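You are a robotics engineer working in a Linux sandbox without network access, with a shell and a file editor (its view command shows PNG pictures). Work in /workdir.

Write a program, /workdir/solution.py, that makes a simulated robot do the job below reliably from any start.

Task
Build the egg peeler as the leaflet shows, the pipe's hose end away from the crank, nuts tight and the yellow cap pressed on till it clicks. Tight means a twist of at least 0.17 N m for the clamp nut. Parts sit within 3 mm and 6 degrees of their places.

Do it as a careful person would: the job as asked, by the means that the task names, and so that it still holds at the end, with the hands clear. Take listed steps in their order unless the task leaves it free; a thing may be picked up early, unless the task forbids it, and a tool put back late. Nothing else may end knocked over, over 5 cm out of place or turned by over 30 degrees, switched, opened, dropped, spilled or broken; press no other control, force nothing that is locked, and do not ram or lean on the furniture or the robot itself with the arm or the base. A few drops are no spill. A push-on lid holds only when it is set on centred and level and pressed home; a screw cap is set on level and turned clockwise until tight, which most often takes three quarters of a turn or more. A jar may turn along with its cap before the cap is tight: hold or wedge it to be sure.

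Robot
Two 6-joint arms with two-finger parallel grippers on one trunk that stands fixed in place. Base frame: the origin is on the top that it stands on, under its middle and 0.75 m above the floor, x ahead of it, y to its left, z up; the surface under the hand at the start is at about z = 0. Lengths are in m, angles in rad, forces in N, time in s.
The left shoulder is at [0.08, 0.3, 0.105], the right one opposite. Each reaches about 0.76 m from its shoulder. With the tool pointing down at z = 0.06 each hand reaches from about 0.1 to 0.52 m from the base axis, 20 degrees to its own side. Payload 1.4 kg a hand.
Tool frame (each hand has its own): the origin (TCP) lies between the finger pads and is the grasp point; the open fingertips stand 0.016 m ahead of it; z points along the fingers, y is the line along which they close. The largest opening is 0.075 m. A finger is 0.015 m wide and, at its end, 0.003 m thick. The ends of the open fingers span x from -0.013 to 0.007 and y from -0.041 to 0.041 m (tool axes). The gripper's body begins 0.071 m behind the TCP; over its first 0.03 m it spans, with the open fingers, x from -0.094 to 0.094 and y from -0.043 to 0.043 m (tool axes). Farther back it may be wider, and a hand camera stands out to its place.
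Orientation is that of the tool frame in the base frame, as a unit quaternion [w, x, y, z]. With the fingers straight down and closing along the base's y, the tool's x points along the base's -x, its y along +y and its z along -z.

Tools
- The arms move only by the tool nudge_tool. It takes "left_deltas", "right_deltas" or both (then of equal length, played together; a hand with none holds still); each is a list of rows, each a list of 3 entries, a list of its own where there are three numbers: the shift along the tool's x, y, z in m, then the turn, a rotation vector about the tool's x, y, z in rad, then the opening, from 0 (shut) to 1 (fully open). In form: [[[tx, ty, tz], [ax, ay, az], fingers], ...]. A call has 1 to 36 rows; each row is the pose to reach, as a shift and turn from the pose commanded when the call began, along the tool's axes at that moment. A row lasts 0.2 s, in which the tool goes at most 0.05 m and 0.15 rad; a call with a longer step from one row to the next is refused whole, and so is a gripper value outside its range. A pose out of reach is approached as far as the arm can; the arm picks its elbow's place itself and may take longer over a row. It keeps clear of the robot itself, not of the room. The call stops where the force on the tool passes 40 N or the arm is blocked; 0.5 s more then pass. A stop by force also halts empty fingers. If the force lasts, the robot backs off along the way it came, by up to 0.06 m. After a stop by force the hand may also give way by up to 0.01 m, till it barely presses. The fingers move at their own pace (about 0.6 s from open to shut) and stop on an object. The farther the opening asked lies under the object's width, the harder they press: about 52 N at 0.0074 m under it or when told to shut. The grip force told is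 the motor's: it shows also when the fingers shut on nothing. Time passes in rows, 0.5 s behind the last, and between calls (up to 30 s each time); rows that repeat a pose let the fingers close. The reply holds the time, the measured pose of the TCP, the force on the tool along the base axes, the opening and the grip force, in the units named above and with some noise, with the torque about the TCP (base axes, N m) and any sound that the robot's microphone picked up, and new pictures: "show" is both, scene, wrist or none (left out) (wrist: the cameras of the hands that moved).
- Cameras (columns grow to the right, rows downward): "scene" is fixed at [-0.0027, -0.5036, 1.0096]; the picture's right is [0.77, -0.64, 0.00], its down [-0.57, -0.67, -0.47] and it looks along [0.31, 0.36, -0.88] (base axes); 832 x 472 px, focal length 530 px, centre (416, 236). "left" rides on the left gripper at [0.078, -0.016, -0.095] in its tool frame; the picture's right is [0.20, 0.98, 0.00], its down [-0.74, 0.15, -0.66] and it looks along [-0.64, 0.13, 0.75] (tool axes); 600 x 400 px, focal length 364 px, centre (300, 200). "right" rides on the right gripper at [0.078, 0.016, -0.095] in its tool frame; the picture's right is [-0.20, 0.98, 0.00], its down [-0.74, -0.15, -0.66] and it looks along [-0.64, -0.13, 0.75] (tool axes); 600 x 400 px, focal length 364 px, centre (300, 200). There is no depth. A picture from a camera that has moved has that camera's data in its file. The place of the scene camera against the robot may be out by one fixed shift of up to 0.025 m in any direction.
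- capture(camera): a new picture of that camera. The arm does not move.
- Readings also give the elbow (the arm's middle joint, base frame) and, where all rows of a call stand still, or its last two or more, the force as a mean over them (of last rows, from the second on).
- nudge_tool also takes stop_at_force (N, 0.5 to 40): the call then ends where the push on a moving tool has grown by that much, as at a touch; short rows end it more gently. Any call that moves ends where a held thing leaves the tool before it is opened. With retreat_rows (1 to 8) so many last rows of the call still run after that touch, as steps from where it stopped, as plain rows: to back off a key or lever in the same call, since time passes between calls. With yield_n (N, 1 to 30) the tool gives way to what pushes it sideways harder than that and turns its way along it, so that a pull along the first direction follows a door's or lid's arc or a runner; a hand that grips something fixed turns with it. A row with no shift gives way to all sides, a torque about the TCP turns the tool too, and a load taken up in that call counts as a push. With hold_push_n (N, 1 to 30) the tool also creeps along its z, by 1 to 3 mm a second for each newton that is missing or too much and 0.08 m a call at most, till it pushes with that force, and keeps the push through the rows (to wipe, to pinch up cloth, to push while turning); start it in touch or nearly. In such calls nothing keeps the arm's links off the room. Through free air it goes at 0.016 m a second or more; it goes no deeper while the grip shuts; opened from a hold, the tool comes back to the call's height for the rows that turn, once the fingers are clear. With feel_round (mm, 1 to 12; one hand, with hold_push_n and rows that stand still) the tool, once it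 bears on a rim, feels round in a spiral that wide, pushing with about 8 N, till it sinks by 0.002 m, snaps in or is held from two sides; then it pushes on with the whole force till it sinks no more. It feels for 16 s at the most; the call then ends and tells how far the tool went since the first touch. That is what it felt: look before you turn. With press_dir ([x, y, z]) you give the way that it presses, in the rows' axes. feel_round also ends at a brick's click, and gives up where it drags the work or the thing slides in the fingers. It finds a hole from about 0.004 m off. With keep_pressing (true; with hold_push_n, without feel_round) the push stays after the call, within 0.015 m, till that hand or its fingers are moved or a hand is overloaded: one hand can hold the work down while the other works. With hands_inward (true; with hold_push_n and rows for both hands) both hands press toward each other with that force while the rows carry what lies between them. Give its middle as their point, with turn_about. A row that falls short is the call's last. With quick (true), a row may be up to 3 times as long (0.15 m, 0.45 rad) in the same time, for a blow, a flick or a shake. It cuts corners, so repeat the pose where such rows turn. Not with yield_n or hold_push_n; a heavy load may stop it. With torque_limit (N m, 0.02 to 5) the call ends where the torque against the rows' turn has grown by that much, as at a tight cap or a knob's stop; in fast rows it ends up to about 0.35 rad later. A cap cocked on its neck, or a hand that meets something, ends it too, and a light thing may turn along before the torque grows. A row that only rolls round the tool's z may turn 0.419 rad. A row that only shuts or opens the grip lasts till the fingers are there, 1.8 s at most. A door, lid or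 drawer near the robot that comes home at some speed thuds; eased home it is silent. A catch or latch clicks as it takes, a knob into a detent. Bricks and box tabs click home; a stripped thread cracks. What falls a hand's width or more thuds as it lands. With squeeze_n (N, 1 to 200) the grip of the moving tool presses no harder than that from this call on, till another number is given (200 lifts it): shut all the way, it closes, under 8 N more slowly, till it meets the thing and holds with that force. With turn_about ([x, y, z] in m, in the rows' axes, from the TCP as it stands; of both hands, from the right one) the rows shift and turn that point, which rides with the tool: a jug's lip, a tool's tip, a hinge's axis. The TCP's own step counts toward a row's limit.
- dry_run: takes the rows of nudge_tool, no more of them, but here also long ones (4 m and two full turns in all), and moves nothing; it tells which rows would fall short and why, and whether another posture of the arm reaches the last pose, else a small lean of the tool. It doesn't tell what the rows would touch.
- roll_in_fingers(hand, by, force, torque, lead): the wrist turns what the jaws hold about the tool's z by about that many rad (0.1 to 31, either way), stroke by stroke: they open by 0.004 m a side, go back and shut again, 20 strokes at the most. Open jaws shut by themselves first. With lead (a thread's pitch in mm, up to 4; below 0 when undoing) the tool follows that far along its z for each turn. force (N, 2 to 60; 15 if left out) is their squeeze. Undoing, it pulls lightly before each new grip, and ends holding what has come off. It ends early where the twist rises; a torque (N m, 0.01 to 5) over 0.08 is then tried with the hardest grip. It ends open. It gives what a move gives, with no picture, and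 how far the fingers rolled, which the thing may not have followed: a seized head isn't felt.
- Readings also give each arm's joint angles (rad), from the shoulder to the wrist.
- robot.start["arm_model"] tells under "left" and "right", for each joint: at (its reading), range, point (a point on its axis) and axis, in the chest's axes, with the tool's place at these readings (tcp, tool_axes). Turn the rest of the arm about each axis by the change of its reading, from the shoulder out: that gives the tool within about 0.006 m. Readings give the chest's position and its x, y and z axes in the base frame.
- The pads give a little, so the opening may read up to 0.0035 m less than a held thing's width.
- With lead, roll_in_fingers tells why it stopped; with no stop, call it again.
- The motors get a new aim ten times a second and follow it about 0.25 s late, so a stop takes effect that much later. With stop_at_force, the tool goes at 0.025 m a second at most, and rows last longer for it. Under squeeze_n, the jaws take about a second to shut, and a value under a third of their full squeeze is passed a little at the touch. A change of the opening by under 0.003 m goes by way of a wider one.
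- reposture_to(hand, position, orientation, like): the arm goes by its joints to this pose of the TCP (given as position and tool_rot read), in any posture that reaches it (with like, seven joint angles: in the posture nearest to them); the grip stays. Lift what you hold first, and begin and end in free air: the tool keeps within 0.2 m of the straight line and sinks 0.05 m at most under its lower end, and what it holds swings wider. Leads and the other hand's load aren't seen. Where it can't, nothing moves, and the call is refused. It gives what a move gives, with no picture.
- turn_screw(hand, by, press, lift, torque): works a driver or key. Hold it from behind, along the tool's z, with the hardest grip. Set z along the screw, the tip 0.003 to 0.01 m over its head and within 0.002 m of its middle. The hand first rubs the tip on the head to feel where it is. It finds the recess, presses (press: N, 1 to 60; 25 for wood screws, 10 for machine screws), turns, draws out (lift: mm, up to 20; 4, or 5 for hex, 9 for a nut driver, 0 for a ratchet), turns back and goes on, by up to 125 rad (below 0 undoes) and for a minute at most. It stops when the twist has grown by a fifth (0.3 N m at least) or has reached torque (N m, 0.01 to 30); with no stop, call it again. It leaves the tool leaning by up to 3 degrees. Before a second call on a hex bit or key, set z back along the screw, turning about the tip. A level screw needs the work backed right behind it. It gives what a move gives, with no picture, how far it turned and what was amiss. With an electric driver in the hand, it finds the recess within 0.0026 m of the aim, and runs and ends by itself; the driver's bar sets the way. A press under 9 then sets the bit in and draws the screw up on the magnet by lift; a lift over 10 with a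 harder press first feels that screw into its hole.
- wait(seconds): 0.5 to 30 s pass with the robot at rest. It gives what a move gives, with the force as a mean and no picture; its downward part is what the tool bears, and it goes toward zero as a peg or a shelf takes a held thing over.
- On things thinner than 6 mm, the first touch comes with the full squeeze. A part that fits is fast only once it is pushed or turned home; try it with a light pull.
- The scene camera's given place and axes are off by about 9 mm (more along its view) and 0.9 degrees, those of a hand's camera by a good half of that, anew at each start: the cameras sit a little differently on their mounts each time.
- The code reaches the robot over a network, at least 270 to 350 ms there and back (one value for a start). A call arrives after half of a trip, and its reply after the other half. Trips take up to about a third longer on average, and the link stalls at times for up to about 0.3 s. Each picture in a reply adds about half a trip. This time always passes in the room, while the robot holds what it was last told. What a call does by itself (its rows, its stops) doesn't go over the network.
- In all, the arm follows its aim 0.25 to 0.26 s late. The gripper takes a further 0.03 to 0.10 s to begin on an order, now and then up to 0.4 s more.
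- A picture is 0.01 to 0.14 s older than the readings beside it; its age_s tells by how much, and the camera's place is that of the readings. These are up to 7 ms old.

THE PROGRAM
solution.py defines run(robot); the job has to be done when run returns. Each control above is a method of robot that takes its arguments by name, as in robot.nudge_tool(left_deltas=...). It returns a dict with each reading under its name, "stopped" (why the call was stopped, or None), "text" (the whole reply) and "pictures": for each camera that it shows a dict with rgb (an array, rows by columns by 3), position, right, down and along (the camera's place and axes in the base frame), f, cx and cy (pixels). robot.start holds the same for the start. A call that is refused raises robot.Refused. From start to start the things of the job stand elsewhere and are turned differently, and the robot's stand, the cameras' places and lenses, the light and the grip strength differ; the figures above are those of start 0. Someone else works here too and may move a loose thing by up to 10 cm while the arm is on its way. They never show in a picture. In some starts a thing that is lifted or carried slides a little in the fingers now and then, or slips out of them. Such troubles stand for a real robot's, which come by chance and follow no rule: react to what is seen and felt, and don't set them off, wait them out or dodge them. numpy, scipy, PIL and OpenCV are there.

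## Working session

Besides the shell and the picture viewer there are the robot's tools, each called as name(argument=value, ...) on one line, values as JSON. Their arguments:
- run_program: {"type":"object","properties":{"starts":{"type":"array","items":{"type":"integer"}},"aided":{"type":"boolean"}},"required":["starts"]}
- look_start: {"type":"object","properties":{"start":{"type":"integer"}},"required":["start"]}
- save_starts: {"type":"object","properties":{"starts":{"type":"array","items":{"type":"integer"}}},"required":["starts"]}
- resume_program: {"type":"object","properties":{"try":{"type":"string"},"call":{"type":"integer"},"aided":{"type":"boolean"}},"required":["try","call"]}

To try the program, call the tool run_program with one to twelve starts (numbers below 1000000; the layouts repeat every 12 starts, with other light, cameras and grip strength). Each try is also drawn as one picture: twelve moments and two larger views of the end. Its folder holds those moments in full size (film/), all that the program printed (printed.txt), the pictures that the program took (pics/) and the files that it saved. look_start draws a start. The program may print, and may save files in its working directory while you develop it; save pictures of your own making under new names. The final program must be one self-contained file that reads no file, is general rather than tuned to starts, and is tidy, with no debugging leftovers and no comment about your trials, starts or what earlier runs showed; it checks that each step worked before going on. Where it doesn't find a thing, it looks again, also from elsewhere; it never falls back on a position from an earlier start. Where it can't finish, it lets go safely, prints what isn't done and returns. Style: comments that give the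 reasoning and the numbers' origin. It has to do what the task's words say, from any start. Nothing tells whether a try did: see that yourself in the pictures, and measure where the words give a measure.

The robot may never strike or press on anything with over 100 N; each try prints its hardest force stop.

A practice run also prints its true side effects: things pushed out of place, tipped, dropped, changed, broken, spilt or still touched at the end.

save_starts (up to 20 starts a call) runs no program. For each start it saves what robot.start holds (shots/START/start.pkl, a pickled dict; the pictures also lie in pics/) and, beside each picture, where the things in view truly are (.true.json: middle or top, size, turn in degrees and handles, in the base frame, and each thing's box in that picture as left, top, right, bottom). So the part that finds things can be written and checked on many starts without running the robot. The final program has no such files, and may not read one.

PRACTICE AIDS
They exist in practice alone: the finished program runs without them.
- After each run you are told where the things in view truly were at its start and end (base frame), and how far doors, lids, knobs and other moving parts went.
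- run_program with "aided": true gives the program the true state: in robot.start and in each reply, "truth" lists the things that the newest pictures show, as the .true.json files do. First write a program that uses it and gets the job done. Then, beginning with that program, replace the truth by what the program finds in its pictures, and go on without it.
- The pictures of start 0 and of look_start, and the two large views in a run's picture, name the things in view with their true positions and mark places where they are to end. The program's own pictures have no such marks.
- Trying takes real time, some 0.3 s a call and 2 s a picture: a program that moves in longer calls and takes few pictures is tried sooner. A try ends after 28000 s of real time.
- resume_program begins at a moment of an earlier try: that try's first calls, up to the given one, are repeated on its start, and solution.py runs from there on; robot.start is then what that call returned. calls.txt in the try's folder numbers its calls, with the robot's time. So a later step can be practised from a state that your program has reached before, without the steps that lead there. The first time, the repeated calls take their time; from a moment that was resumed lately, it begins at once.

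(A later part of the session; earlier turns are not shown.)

```bash
cd /workdir && ls && wc -l src/*.py && cat solution.py && cat devtools.py
```

```text
__pycache__
cal3.pkl
crops.py
dev.py
dev2.py
devtools.py
dims.py
dims2.py
edit.py
fr.pkl
fr2.pkl
kin.py
lay.py
lib.py
mock.py
mont.py
o1.txt
o2.txt
pics
runs
shots
solution.py
src
src_old1
src_old2
start0
t1.py
t10.py
t11.py
t12.py
t13.py
t14.py
t15.py
t16.py
t17.py
t18.py
t19.py
t2.py
t20.py
t21.py
t22.py
t23.py
t24.py
t25.py
t26.py
t27.py
t28.py
t29.py
t3.py
t30.py
t31.py
t32.py
t4.py
t5.py
t6.py
t7.py
t8.py
t9.py
v
vis0.py
   248 src/a_geom.py
   164 src/b_models.py
   349 src/c_vision.py
    66 src/d_kin.py
   146 src/e_arm.py
   224 src/f_scene.py
   148 src/g_reach.py
   176 src/h_motion.py
   249 src/i_survey.py
   260 src/j_hands.py
   234 src/k_fit.py
   117 src/l_job.py
  2381 total
import sys; sys.path.insert(0,'/workdir')
from devtools import *
def run(robot): drive(robot,quick=3.0)
from lib import *
OFF={'drive roller':14,'idle roller':3.5,'spray pipe':-15.7}
def true_centre(th):
    k=th.kind; c={'bearing clamp':(0,0,12),'crank wheel':(0,0,10)}.get(k.name,(OFF.get(k.name,0),0,0)); return apply(th.pose,np.array(c)*MM)
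def report(sc,TR):
    used=set(); out=[]
    for th in sc.things:
        if th.kind not in PARTS: out.append(f'{th.kind.name[:4]}{th.belief:.2f}@{th.place[0]*1000:.0f},{th.place[1]*1000:.0f},{heading(th.pose[:,0])/DEG:.0f}'); continue
        c=true_centre(th); C=[(np.linalg.norm(c-t['centre']),i) for i,t in enumerate(TR) if t['name']==th.kind.name]
        d,i=min(C) if C else (9,-1); nm=th.kind.name.split()[-1][:4]
        if d<0.02: used.add(i); out.append(f'{nm}{th.belief:.2f}'+(f'({d*1000:.0f})' if d>0.004 else ''))
        else: out.append(f'!!{nm}{th.belief:.2f}@{c[0]*1000:.0f},{c[1]*1000:.0f},{c[2]*1000:.0f}')
    print('  ',' '.join(out)); print('   MISSED',[(t['name'],t['centre']) for i,t in enumerate(TR) if i not in used and t['name'] in KINDS and 'frame' not in t['name']],'lack',[k.name for k in sc.missing(PARTS)])
class Spy:
    """wraps the robot: keeps replies"""
    def __init__(s,r): s._r=r; s.start=r.start; s.Refused=r.Refused; s.log=[r.start]; s.n=0
    def __getattr__(s,n):
        f=getattr(s._r,n)
        def g(**kw):
            r=f(**kw); s.n+=n!='dry_run'; r['call']=(s.n,n,{k:v for k,v in kw.items() if 'deltas' not in k}); s.log.append(r); return r
        return g
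import io
class _P(pickle.Pickler):
    def persistent_id(s,o):
        if isinstance(o,Kind): return ('k',o.name)
        if isinstance(o,Shape):
            for k in KINDS.values():
                if k.shape is o: return ('s',k.name)
            for h,x in FITTED_TRAYS.items():
                if x is o: return ('t',h)
        if isinstance(o,(Spy,Fake)): return ('r',0)
        if isinstance(o,(View,Overhead,Relief)): return ('n',0)
class _U(pickle.Unpickler):
    def persistent_load(s,p): return {'k':lambda:KINDS[p[1]],'s':lambda:KINDS[p[1]].shape,'t':lambda:FITTED_TRAYS[p[1]],'r':lambda:s.robot,'n':lambda:None}[p[0]]()
def save_job(J,f):
    with open(f,'wb') as o: _P(o).dump(J)
def open_job(f,robot):
    with open(f,'rb') as o: u=_U(o); u.robot=robot; J=u.load()
    for a in J.arms: a.__dict__.setdefault('setbacks',[]); a.__dict__.setdefault('width',0.)
    for p in J.viewpoints.values(): p.__dict__.setdefault('freshness',np.ones(len(p.postures)))
    return J
def views_of(L,J):
    V=[]
    for r in L[1:]:
        for arm in J.arms:
            if arm.hand in r.get('pictures',{}): arm.read(r); V.append(View(r['pictures'][arm.hand],arm,arm.joints,arm.gap)); V[-1].n=r['call'][0]
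    return V
import traceback
def short_trace(e):
    fr=traceback.extract_tb(e.__traceback__); print('EXC',repr(e)[:300],' < '.join(f'{f.name}:{f.lineno}' for f in fr[::-1][:5]),'|',fr[-1].line)
def resumed(robot,f,n):
    robot=Spy(robot); robot.n=n; J=open_job('/workdir/runs/'+f,robot); return robot,J
def mark(J,name=None):
    save_job(J,f'job{J.robot.n}.pkl'); print('MARK',J.robot.n,name or '')
def last_truth(robot,name):
    for r in robot.log[::-1]:
        T=[t for t in r.get('truth',[]) if name in t['name']]
        if T: return [(t['centre'],t['yaw'],t.get('tilt')) for t in T]
def dump(robot): pickle.dump(robot.log,open('log.pkl','wb'))
import lib, copy as _copy
class Spy2(Spy):
    """also snapshots the job at every picture, keeps pictures as JPEG, logs notes to a file"""
    job=None
    def __getattr__(s,n):
        f=getattr(s._r,n)
        def g(**kw):
            r=f(**kw); s.n+=n!='dry_run'; q=dict(r); q['call']=(s.n,n,{k:(v if 'deltas' not in k else (len(v),v[-1])) for k,v in kw.items()}); s.t=r.get('t',getattr(s,'t',0))
            if r.get('pictures'):
                q['pictures']={h:dict(p,rgb=cv2.imencode('.jpg',p['rgb'],[cv2.IMWRITE_JPEG_QUALITY,96,cv2.IMWRITE_JPEG_SAMPLING_FACTOR,cv2.IMWRITE_JPEG_SAMPLING_FACTOR_444])[1]) for h,p in r['pictures'].items()}
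                J=_copy.copy(s.job); J.viewpoints={}; J.pictures=None; J.sightings=[]; b=io.BytesIO(); _P(b).dump(J); q['job']=b.getvalue()
            for t in r.get('truth',[]): s.__dict__.setdefault('seen',[]).append((s.n,t))
            if r.get('heard') or (r.get('stopped') and 'torque' not in r['stopped'] and 'amount asked' not in r['stopped']): lib.note('   !',r.get('heard') or '',(r.get('stopped') or '')[:150])
            s.log.append(q); return r
        return g
ALLSTEPS=[st for steps in STAGES for st in steps]
_pid=_P.persistent_id; _pl=_U.persistent_load
_P.persistent_id=lambda s,o: ('st',ALLSTEPS.index(o)) if isinstance(o,Step) else _pid(s,o)
_U.persistent_load=lambda s,p: ALLSTEPS[p[1]] if p[0]=='st' else _pl(s,p)
def state(L,n,back=0):
    """job and views at the last picture call <= n"""
    r=[r for r in L[1:] if 'job' in r and r['call'][0]<=n][-1-back]; u=_U(io.BytesIO(r['job'])); u.robot=None; J=u.load(); V=[]
    for arm in J.arms:
        arm.read(r)
        if arm.hand in r['pictures']: V.append(View(dict(r['pictures'][arm.hand],rgb=cv2.imdecode(r['pictures'][arm.hand]['rgb'],1)),arm,arm.joints,arm.gap))
    J.reply=r
    return J,V
def load_log(run):
    return pickle.load(open(glob.glob(f'/workdir/runs/{run}*/log.pkl')[0],'rb'))
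def drive(robot,quick=0,stages=None,final=True,job=None):
    spy=Spy2(robot); out=open('notes.txt','w',buffering=1); brief=[]; lib.QUICK=quick
    def note_(*a):
        s=' '.join((f'{x:.2f}' if isinstance(x,(float,np.floating)) else '['+' '.join(f'{y:.1f}' for y in x)+']' if isinstance(x,np.ndarray) else str(x)) for x in a)
        out.write(f'{spy.n} {spy.__dict__.get("t",0):.0f} {s}\n')
        if a[0]=='TROUBLE': brief.append(f'{spy.n}:{str(a[1])[:70]}')
    lib.note=note_; t0=time.time()
    J=spy.job=Job(spy)
    try:
        J.survey(); note_('SURVEYED',[(t.kind.name.split()[-1],int(t.place[0]*1000),int(t.place[1]*1000),round(t.belief,2)) for t in J.scene.things],'lack',[k.name for k in J.scene.missing(PARTS)])
        for i,steps in enumerate(STAGES):
            if stages is None or i in stages: J.build(steps); note_('STAGE',i,'done')
    except Exception as e:
        short_trace(e); out.write(traceback.format_exc())
    try:
        J.stand_clear()
        if final:
            for k in range(2): J.look_at(around(apply(J.scene.frame.pose,FRAME.shape.body),0.02),J.arms)
            J.park(J.arms)
    except Exception as e: short_trace(e)
    print('done',len(J.done),'calls',spy.n,'t',spy.t,'real',int(time.time()-t0),'|',' | '.join(brief)[:600])
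    spy.log[0]={k:v for k,v in spy.log[0].items() if k!='pictures'}; dump(spy)
```

```bash
cd /workdir && cat src/a_geom.py src/b_models.py
```

```text
import copy
import itertools
from collections import namedtuple

import cv2
import numpy as np
from numpy.lib.stride_tricks import sliding_window_view
from scipy.optimize import linear_sum_assignment
from scipy.spatial import ConvexHull
from scipy.spatial.transform import Rotation

MM = 0.001
DEG = np.pi / 180
EX, EY, EZ = np.eye(3)
HANDS = ("left", "right")


# ---------------------------------------------------------------- poses

def unit(v):
    return v / np.linalg.norm(v, axis=-1, keepdims=True)


def rot(vector):
    return cv2.Rodrigues(np.asarray(vector, float))[0]


def rotvec(R):
    return Rotation.from_matrix(R).as_rotvec()


def pose(R=None, p=(0, 0, 0)):
    T = np.eye(4)
    if R is not None:
        T[:3, :3] = R
    T[:3, 3] = p
    return T


def shift(x=0.0, y=0.0, z=0.0):
    return pose(None, (x, y, z))


def turn(axis, angle):
    return pose(rot(np.asarray(axis, float) * angle))


def turns(axis, angles):
    """Poses turned about coordinate axis number `axis`, one for each angle."""
    angles = np.asarray(angles, float)
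    T = np.zeros(angles.shape + (4, 4)) + np.eye(4)
    i, j = (axis + 1) % 3, (axis + 2) % 3
    T[..., i, i] = T[..., j, j] = np.cos(angles)
    T[..., j, i], T[..., i, j] = np.sin(angles), -np.sin(angles)
    return T


def inv(T):
    return pose(T[:3, :3].T, -T[:3, :3].T @ T[:3, 3])


def apply(T, X):
    return np.asarray(X) @ T[:3, :3].T + T[:3, 3]


def nudged(T, step):
    """T shifted by step[:3] and turned about its own origin by step[3:], in outer axes."""
    return pose(rot(step[3:]) @ T[:3, :3], T[:3, 3] + step[:3])


def gap_between(A, B):
    """The step for which nudged(B, step) is A."""
    return np.r_[A[:3, 3] - B[:3, 3], rotvec(A[:3, :3] @ B[:3, :3].T)]


def heading(v):
    return np.arctan2(v[1], v[0])


def wrap(angle):
    return (angle + np.pi) % (2 * np.pi) - np.pi


def swing(a, b):
    """The smallest rotation that takes direction a to direction b."""
    a, b = unit(np.asarray(a, float)), unit(np.asarray(b, float))
    axis = np.cross(a, b)
    size = np.linalg.norm(axis)
    if size < 1e-9:
        return np.eye(3) if a @ b > 0 else rot(np.pi * across(a)[0])
    return rot(axis / size * np.arctan2(size, a @ b))


def thinned(rows, most):
    return rows[np.linspace(0, len(rows) - 1, min(len(rows), most)).astype(int)]


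def across(axis):
    """Two unit vectors square to the axis and to each other."""
    u = unit(np.cross(axis, EX if abs(axis[0]) < 0.8 else EY))
    return u, np.cross(axis, u)


# ---------------------------------------------------------------- solid models

class Solid:
    """A convex body: its bounding planes, its corners and points along its edges.
    `painted` tells whether it has the main colour of the thing that it belongs to."""

    def __init__(self, corners, painted):
        self.painted = painted
        self.corners = np.asarray(corners, float)
        planes = ConvexHull(self.corners).equations
        self.planes = planes[np.unique(np.round(planes, 5), axis=0, return_index=True)[1]]
        self.barrel = None
        self.edges = []

    def with_straight_edges(self):
        touches = np.abs(self.corners @ self.planes[:, :3].T + self.planes[:, 3]) < 1e-6
        for i, j in itertools.combinations(range(len(self.corners)), 2):
            if (touches[i] & touches[j]).sum() >= 2:
                self.edges.append(line_points(self.corners[i], self.corners[j]))
        return self


EDGE_STEP = 1.5 * MM


def line_points(a, b):
    n = max(1, int(np.linalg.norm(b - a) / EDGE_STEP))
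    s = (np.arange(n)[:, None] + 0.5) / n
    return np.c_[a + s * (b - a), np.tile(unit(b - a), (n, 1))]


def circle_points(centre, axis, radius, n=None):
    u, v = across(axis)
    n = n or max(16, int(2 * np.pi * radius / EDGE_STEP))
    a = 2 * np.pi * np.arange(n)[:, None] / n
    return np.c_[centre + radius * (np.cos(a) * u + np.sin(a) * v), np.cos(a) * v - np.sin(a) * u]


def hull(corners_mm, painted=True):
    return Solid(np.array(corners_mm, float) * MM, painted).with_straight_edges()


def box(xs, ys, zs, painted=True):
    return hull(list(itertools.product(xs, ys, zs)), painted)


def slab(xs, outline_yz):
    return hull([(x, y, z) for x in xs for y, z in outline_yz])


def rod(axis, through, radius, span, painted=True):
    """A cylinder along a coordinate axis; all lengths in mm."""
    ends = [(np.array(through, float) + axis * s) * MM for s in span]
    solid = Solid(np.vstack([circle_points(e, axis, radius * MM, 16)[:, :3] for e in ends]), painted)
    solid.edges = [circle_points(e, axis, radius * MM) for e in ends]
    solid.barrel = np.r_[ends[0], ends[1], radius * MM]
    return solid


def post(x, y, radius, zs, painted=True):
    return rod(EZ, (x, y, 0), radius, zs, painted)


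def bore(x, y, z, radius):
    """The rim of an upright hole: seen as an edge, but it hides nothing."""
    return circle_points(np.array([x, y, z]) * MM, EZ, radius * MM)


class Shape:
    """A union of solids, with the edges that a camera can see of it."""

    def __init__(self, solids, rims=()):
        self.solids = solids
        self.planes = np.vstack([s.planes for s in solids])
        self.first = np.cumsum([0] + [len(s.planes) for s in solids[:-1]])
        self.corners = np.vstack([s.corners for s in solids])
        self.radius = np.linalg.norm(self.corners - self.corners.mean(0), axis=1).max()
        self.barrels = [s.barrel for s in solids if s.barrel is not None]
        edges = np.vstack([e for s in solids for e in s.edges])
        self.edges = np.vstack([edges[self._creased(edges)], *rims])
        self.body = self._body_points()

    def _body_points(self):
        """Two dozen points spread through the parts that have the main colour."""
        chance = np.random.default_rng(0)
        painted = [s for s in self.solids if s.painted]
        sizes = np.array([ConvexHull(s.corners).area for s in painted])
        picks = [painted[k].corners for k in chance.choice(len(painted), 24, p=sizes / sizes.sum())]
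        return np.array([0.25 * c.mean(0) + 0.75 * chance.dirichlet(np.full(len(c), 1 / len(c))) @ c
                         for c in picks])

    def _creased(self, edges):
        """Where solids join flush there is no edge: the body fills half a turn around it."""
        X, t = edges[:, :3], edges[:, 3:]
        u = unit(np.cross(t, [0.31, 0.57, 0.76]))
        v = np.cross(t, u)
        filled = np.mean([self.depth(X + 0.6 * MM * (np.cos(a) * u + np.sin(a) * v)) > 0
                          for a in np.arange(24) * np.pi / 12], axis=0)
        return (filled < 0.44) | ((filled > 0.6) & (filled < 0.9))

    def depth(self, X):
        """How far points lie inside the shape; below zero, about how far outside."""
        out = X @ self.planes[:, :3].T + self.planes[:, 3]
        return -np.maximum.reduceat(out, self.first, axis=1).min(axis=1)

    def outline(self, eye):
        """Edge points and their directions, with the sides of the cylinders as seen from eye."""
        lines = [self.edges]
        for barrel in self.barrels:
            a, b, radius = barrel[:3], barrel[3:6], barrel[6]
            axis = unit(b - a)
            to_eye = (eye - a) - axis * ((eye - a) @ axis)
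            far = np.linalg.norm(to_eye)
            if far > 1.05 * radius:
                near = to_eye / far
                side = np.cross(axis, near) * np.sqrt(1 - (radius / far) ** 2)
                for sign in (-1, 1):
                    rim = radius * (near * radius / far + sign * side)
                    lines.append(line_points(a + rim, b + rim))
        return np.vstack(lines)

    def hides(self, X, eye, grow=-0.25 * MM):
        """Whether the shape, grown by so much, lies between the points and the eye."""
        normals = self.planes[:, :3].astype(np.float32)
        start = X.astype(np.float32) @ normals.T + (self.planes[:, 3] - grow).astype(np.float32)
        rate = (eye - X).astype(np.float32) @ normals.T
        rate[np.abs(rate) < 1e-9] = 1e-9
        t = -start / rate
        enter = np.maximum.reduceat(np.where(rate < 0, t, 0), self.first, axis=1)
        leave = np.minimum.reduceat(np.where(rate > 0, t, 1), self.first, axis=1)
        return (np.maximum(enter, 0) < np.minimum(leave, 1)).any(axis=1)


class Group:
    """Shapes at fixed poses, which can be fitted to a picture as one."""

    def __init__(self, members):
        self.members = [(shape, T, inv(T)) for shape, T in members]

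    def outline(self, eye):
        parts = [(shape.outline(apply(back, eye)), T) for shape, T, back in self.members]
        return np.vstack([np.c_[apply(T, e[:, :3]), e[:, 3:] @ T[:3, :3].T] for e, T in parts])

    def hides(self, X, eye):
        return np.any([shape.hides(apply(back, X), apply(back, eye)) for shape, _, back in self.members], axis=0)


# ---------------------------------------------------------------- the kit
# Sizes are in mm, measured on the parts. The frame's origin is on the table under the middle
# of its plate, with x toward the crank; most other origins are at the part's middle.

PIERS, STUD_Y, ROLLER_Y, GUARD_Y, SPINDLE_XY = (-125, 45), 47, 13, 35, (113, -13)
PLATE_TOP, PIER_TOP, STUD_TOP, SLOT_FLOOR, BOSS_TOP, SPINDLE_TOP = 16, 49.6, 99.6, 60.5, 48, 105.4
BOTH = (-1, 1)


def frame_shape():
    solids = [box((-149.5, 149.5), (-64.5, 64.5), (4, PLATE_TOP)),
              post(*SPINDLE_XY, 10.75, (PLATE_TOP, BOSS_TOP)),
              post(*SPINDLE_XY, 4.9, (BOSS_TOP, SPINDLE_TOP), False)]
    for x, inward in zip(PIERS, (1, -1)):
        solids.append(box((x - 10.5, x + 10.5), (-58.5, 58.5), (PLATE_TOP, PIER_TOP)))
        back, wall, mouth = x + inward * np.array([13.2, 15.45, 27.3])
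        for side in BOTH:
            y = side * GUARD_Y
            solids += [post(x, side * STUD_Y, 2.7, (PIER_TOP, STUD_TOP), False),
                       box((back, mouth), (y - 6.6, y + 6.6), (PLATE_TOP, SLOT_FLOOR)),
                       box((back, wall), (y - 6.6, y + 6.6), (SLOT_FLOOR, 82))]
            solids += [box((wall, mouth), (y + 2.8 * s, y + 6.6 * s), (SLOT_FLOOR, 82)) for s in BOTH]
    return Shape(solids)


def pan_shape():
    def wall(xs, ys):
        return hull([(x - lean * np.sign(x), y - lean * np.sign(y), z)
                     for x in xs for y in ys for z, lean in ((-11, 0.5), (13.6, 0))])
    return Shape([box((-72, 72), (-26.6, 26.6), (-14, -11))]
                 + [wall((-72.5, 72.5), (24.7 * s, 27.1 * s)) for s in BOTH]
                 + [wall((70.1 * s, 72.5 * s), (-27.1, 27.1)) for s in BOTH])


def block_shape():
    bar = (-8.95, 8.95)
    middle = [(-8.3, -4.5), (8.3, -4.5), (8.3, 9.2), (5.7, 13), (-5.7, 13), (-8.3, 9.2)]
    outer = [(47, -4.5), (47, 13), (20.3, 13), (17.7, 9.2), (17.7, -4.5)]
    return Shape([box(bar, (-47, 47), (-13, -4.5)), slab(bar, middle)]
                 + [post(0, STUD_Y * s, 11, (-13, 13)) for s in BOTH]
                 + [slab(bar, [(y * s, z) for y, z in outer]) for s in BOTH],
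                 [bore(0, STUD_Y * s, z, 3.5) for s in BOTH for z in (-13, 13)])


def clamp_shape():
    """Its origin is 20 mm over its underside."""
    prong = [(11.3, 30), (11.3, 44), (8.5, 44), (6.7, 41), (6.7, 30)]
    return Shape([box((-8.9, 8.9), (-47, 47), (-20, -11.7)),
                  box((-3.85, 3.85), (-11.3, 11.3), (-11.7, 30))]
                 + [post(0, STUD_Y * s, 11, (-20, -11.7)) for s in BOTH]
                 + [slab((-3.85, 3.85), [(y * s, z) for y, z in prong]) for s in BOTH],
                 [bore(0, STUD_Y * s, z, 3.35) for s in BOTH for z in (-20, -11.7)])


def shaft(radius, span, painted=True):
    return rod(EX, (0, 0, 0), radius, span, painted)


def roller_shape(driven):
    """Its origin is in the middle of the rubber; the gears are toward +x."""
    solids = [shaft(12, (-73, 73)), shaft(13, (98.2, 106), False),
              shaft(4, (-99.5, 117.6 if driven else 98.2), False)]
    return Shape(solids + [shaft(8.5, (117.6, 127.5), False)] * driven)


def pipe_shape():
    """Its origin is midway between the collars; the hose end is toward -x."""
    return Shape([shaft(6, (-112.1, 93.6)), shaft(6.65, (-123.7, -112.1), False)]
                 + [shaft(9.2, (78 * s - 1.2, 78 * s + 1.2)) for s in BOTH])


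def ring_shape(radius, height, hole):
    return Shape([post(0, 0, radius, (-height / 2, height / 2))],
                 [bore(0, 0, s * height / 2, hole) for s in BOTH])


def wheel_shape():
    """Its origin is on its axis, 10 mm over its underside; the handle is toward +x."""
    return Shape([post(0, 0, 40, (-10, -2)), post(0, 0, 11.9, (-2, 12)),
                  post(31, 0, 6.75, (-2, 30), False)], [bore(0, 0, z, 5.15) for z in (-10, 12)])


def cap_shape():
    return Shape([post(0, 0, 9.9, (-8, 5))])


TRAY_RIM = Shape([box((152, 160), (-125, 125), (8, 29))])


def tray_shape(fittings):
    return Shape([box((-160, 160), (-125, 125), (0, 8)), *TRAY_RIM.solids, *fittings])


def cradles():
    places = [(x, y, 11) for x in (-11, 44) for y in (-73, 97)] + [(101, y, 13) for y in (-73, 50)]
    return [box((x - w, x + w), (y - 4, y + 4), (8, 30), False) for x, y, w in places]


def pegs():
    return ([post(-133, y, 2.5, (8, 17), False) for y in (-90, -30, 30, 90)]
            + [post(-12, 80, 4, (8, 19), False), post(69, -74, 4, (8, 19), False)]
            + [box((x - 8.5, x + 8.5), (y - 4.5, y + 4.5), (8, 20), False) for x in (55, 110) for y in (4, 96)])


def leaflet_shape():
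    """An A3 sheet on a stand, leaning back by 29 degrees; the origin is under its lower edge."""
    return Shape([hull([(x + back, y, z) for x, z in ((0, 2), (147, 267)) for back in (0, 2) for y in (-210, 210)])])


class Kind:
    """A kind of thing. `ups` are the directions of its own that can point up when it lies loose;
    `spin` is the axis about which it is round, `flips` those of half turns that leave it alike.
    `facing` marks furnishings, which are set up with their front toward the robot."""

    def __init__(self, name, shape, colour, count=1, ups=(EZ,), spin=None, flips=(), facing=False):
        self.name, self.shape, self.colour, self.count = name, shape, colour, count
        self.spin, self.facing = spin, facing
        self.twins = [np.eye(4)] + [turn(axis, np.pi) for axis in flips]
        self.radius = np.linalg.norm(shape.corners, axis=1).max()
        self.rests = [pose(swing(up, EZ), (0, 0, -(shape.corners @ unit(up)).min())) for up in ups]

    def nearest(self, T, other):
        """Of the poses that look just like T, the one that is turned least against `other`."""
        options = [T @ twin for twin in self.twins]
        if self.spin is not None:
            options = [pose(swing(other[:3, :3] @ self.spin, A[:3, :3] @ self.spin) @ other[:3, :3], A[:3, 3])
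                       for A in options]
        return max(options, key=lambda A: np.trace(A[:3, :3].T @ other[:3, :3]))

    def rest_like(self, T):
        """The way of lying that T comes nearest to."""
        return min(self.rests, key=lambda rest: min(self.apart(turn(EZ, angle) @ pose(rest[:3, :3]), pose(T[:3, :3]))
                                                    for angle in np.arange(0, 360, 30) * DEG))

    def apart(self, T, other):
        """About how far the points of this kind of thing lie apart in two poses."""
        step = gap_between(self.nearest(T, other), other)
        return np.linalg.norm(step[:3]) + self.radius * np.linalg.norm(step[3:])


FRAME = Kind("frame", frame_shape(), "green")
PAN = Kind("shell pan", pan_shape(), "yellow", 1, (EZ, -EZ, EY), flips=[EZ])
BLOCK = Kind("bearing block", block_shape(), "pale", 2, (EZ, -EZ, EX), flips=[EZ])
DRIVE = Kind("drive roller", roller_shape(True), "orange", spin=EX)
IDLER = Kind("idle roller", roller_shape(False), "blue", spin=EX)
CLAMP = Kind("bearing clamp", clamp_shape(), "pale", 2, (EZ, EX - 0.13 * EZ), flips=[EZ])
NUT = Kind("clamp nut", ring_shape(11.4, 14, 3.1), "dark", 4, (EZ, EX), EZ, [EX])
GUARD = Kind("side guard", Shape([box((-68.6, 68.6), (-1.9, 1.9), (-20.8, 20.8))]), "red", 2,
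             (EZ, EY), flips=[EX, EY, EZ])
SPACER = Kind("spacer", ring_shape(11, 26, 5.4), "pale", 1, (EZ, EX), EZ, [EX])
WHEEL = Kind("crank wheel", wheel_shape(), "teal", 1, (EZ, -EZ - 0.41 * EX))
CAP = Kind("spindle cap", cap_shape(), "yellow", 1, (EZ, EX), EZ)
PIPE = Kind("spray pipe", pipe_shape(), "copper", spin=EX)
PARTS = (PAN, BLOCK, DRIVE, IDLER, CLAMP, NUT, GUARD, SPACER, WHEEL, CAP, PIPE)
TRAY = Kind("tray", tray_shape([]), "wood", 2, facing=True)
FITTED_TRAYS = {"left": tray_shape(cradles()), "right": tray_shape(pegs())}
LEAFLET = Kind("leaflet", leaflet_shape(), "pale", facing=True)
WALL = Shape([box((188, 230), (-700, 700), (0, 500))])  # behind the leaflet, in its axes

# Where the long parts lie on the trays while they are in their cradles and holders (mm).
CRADLED = {DRIVE: [(-11, 12, 26)], IDLER: [(44, 12.5, 26)], PIPE: [(101, -12.7, 28)],
           GUARD: [(55, 50, 31), (110, 50, 31)]}
```

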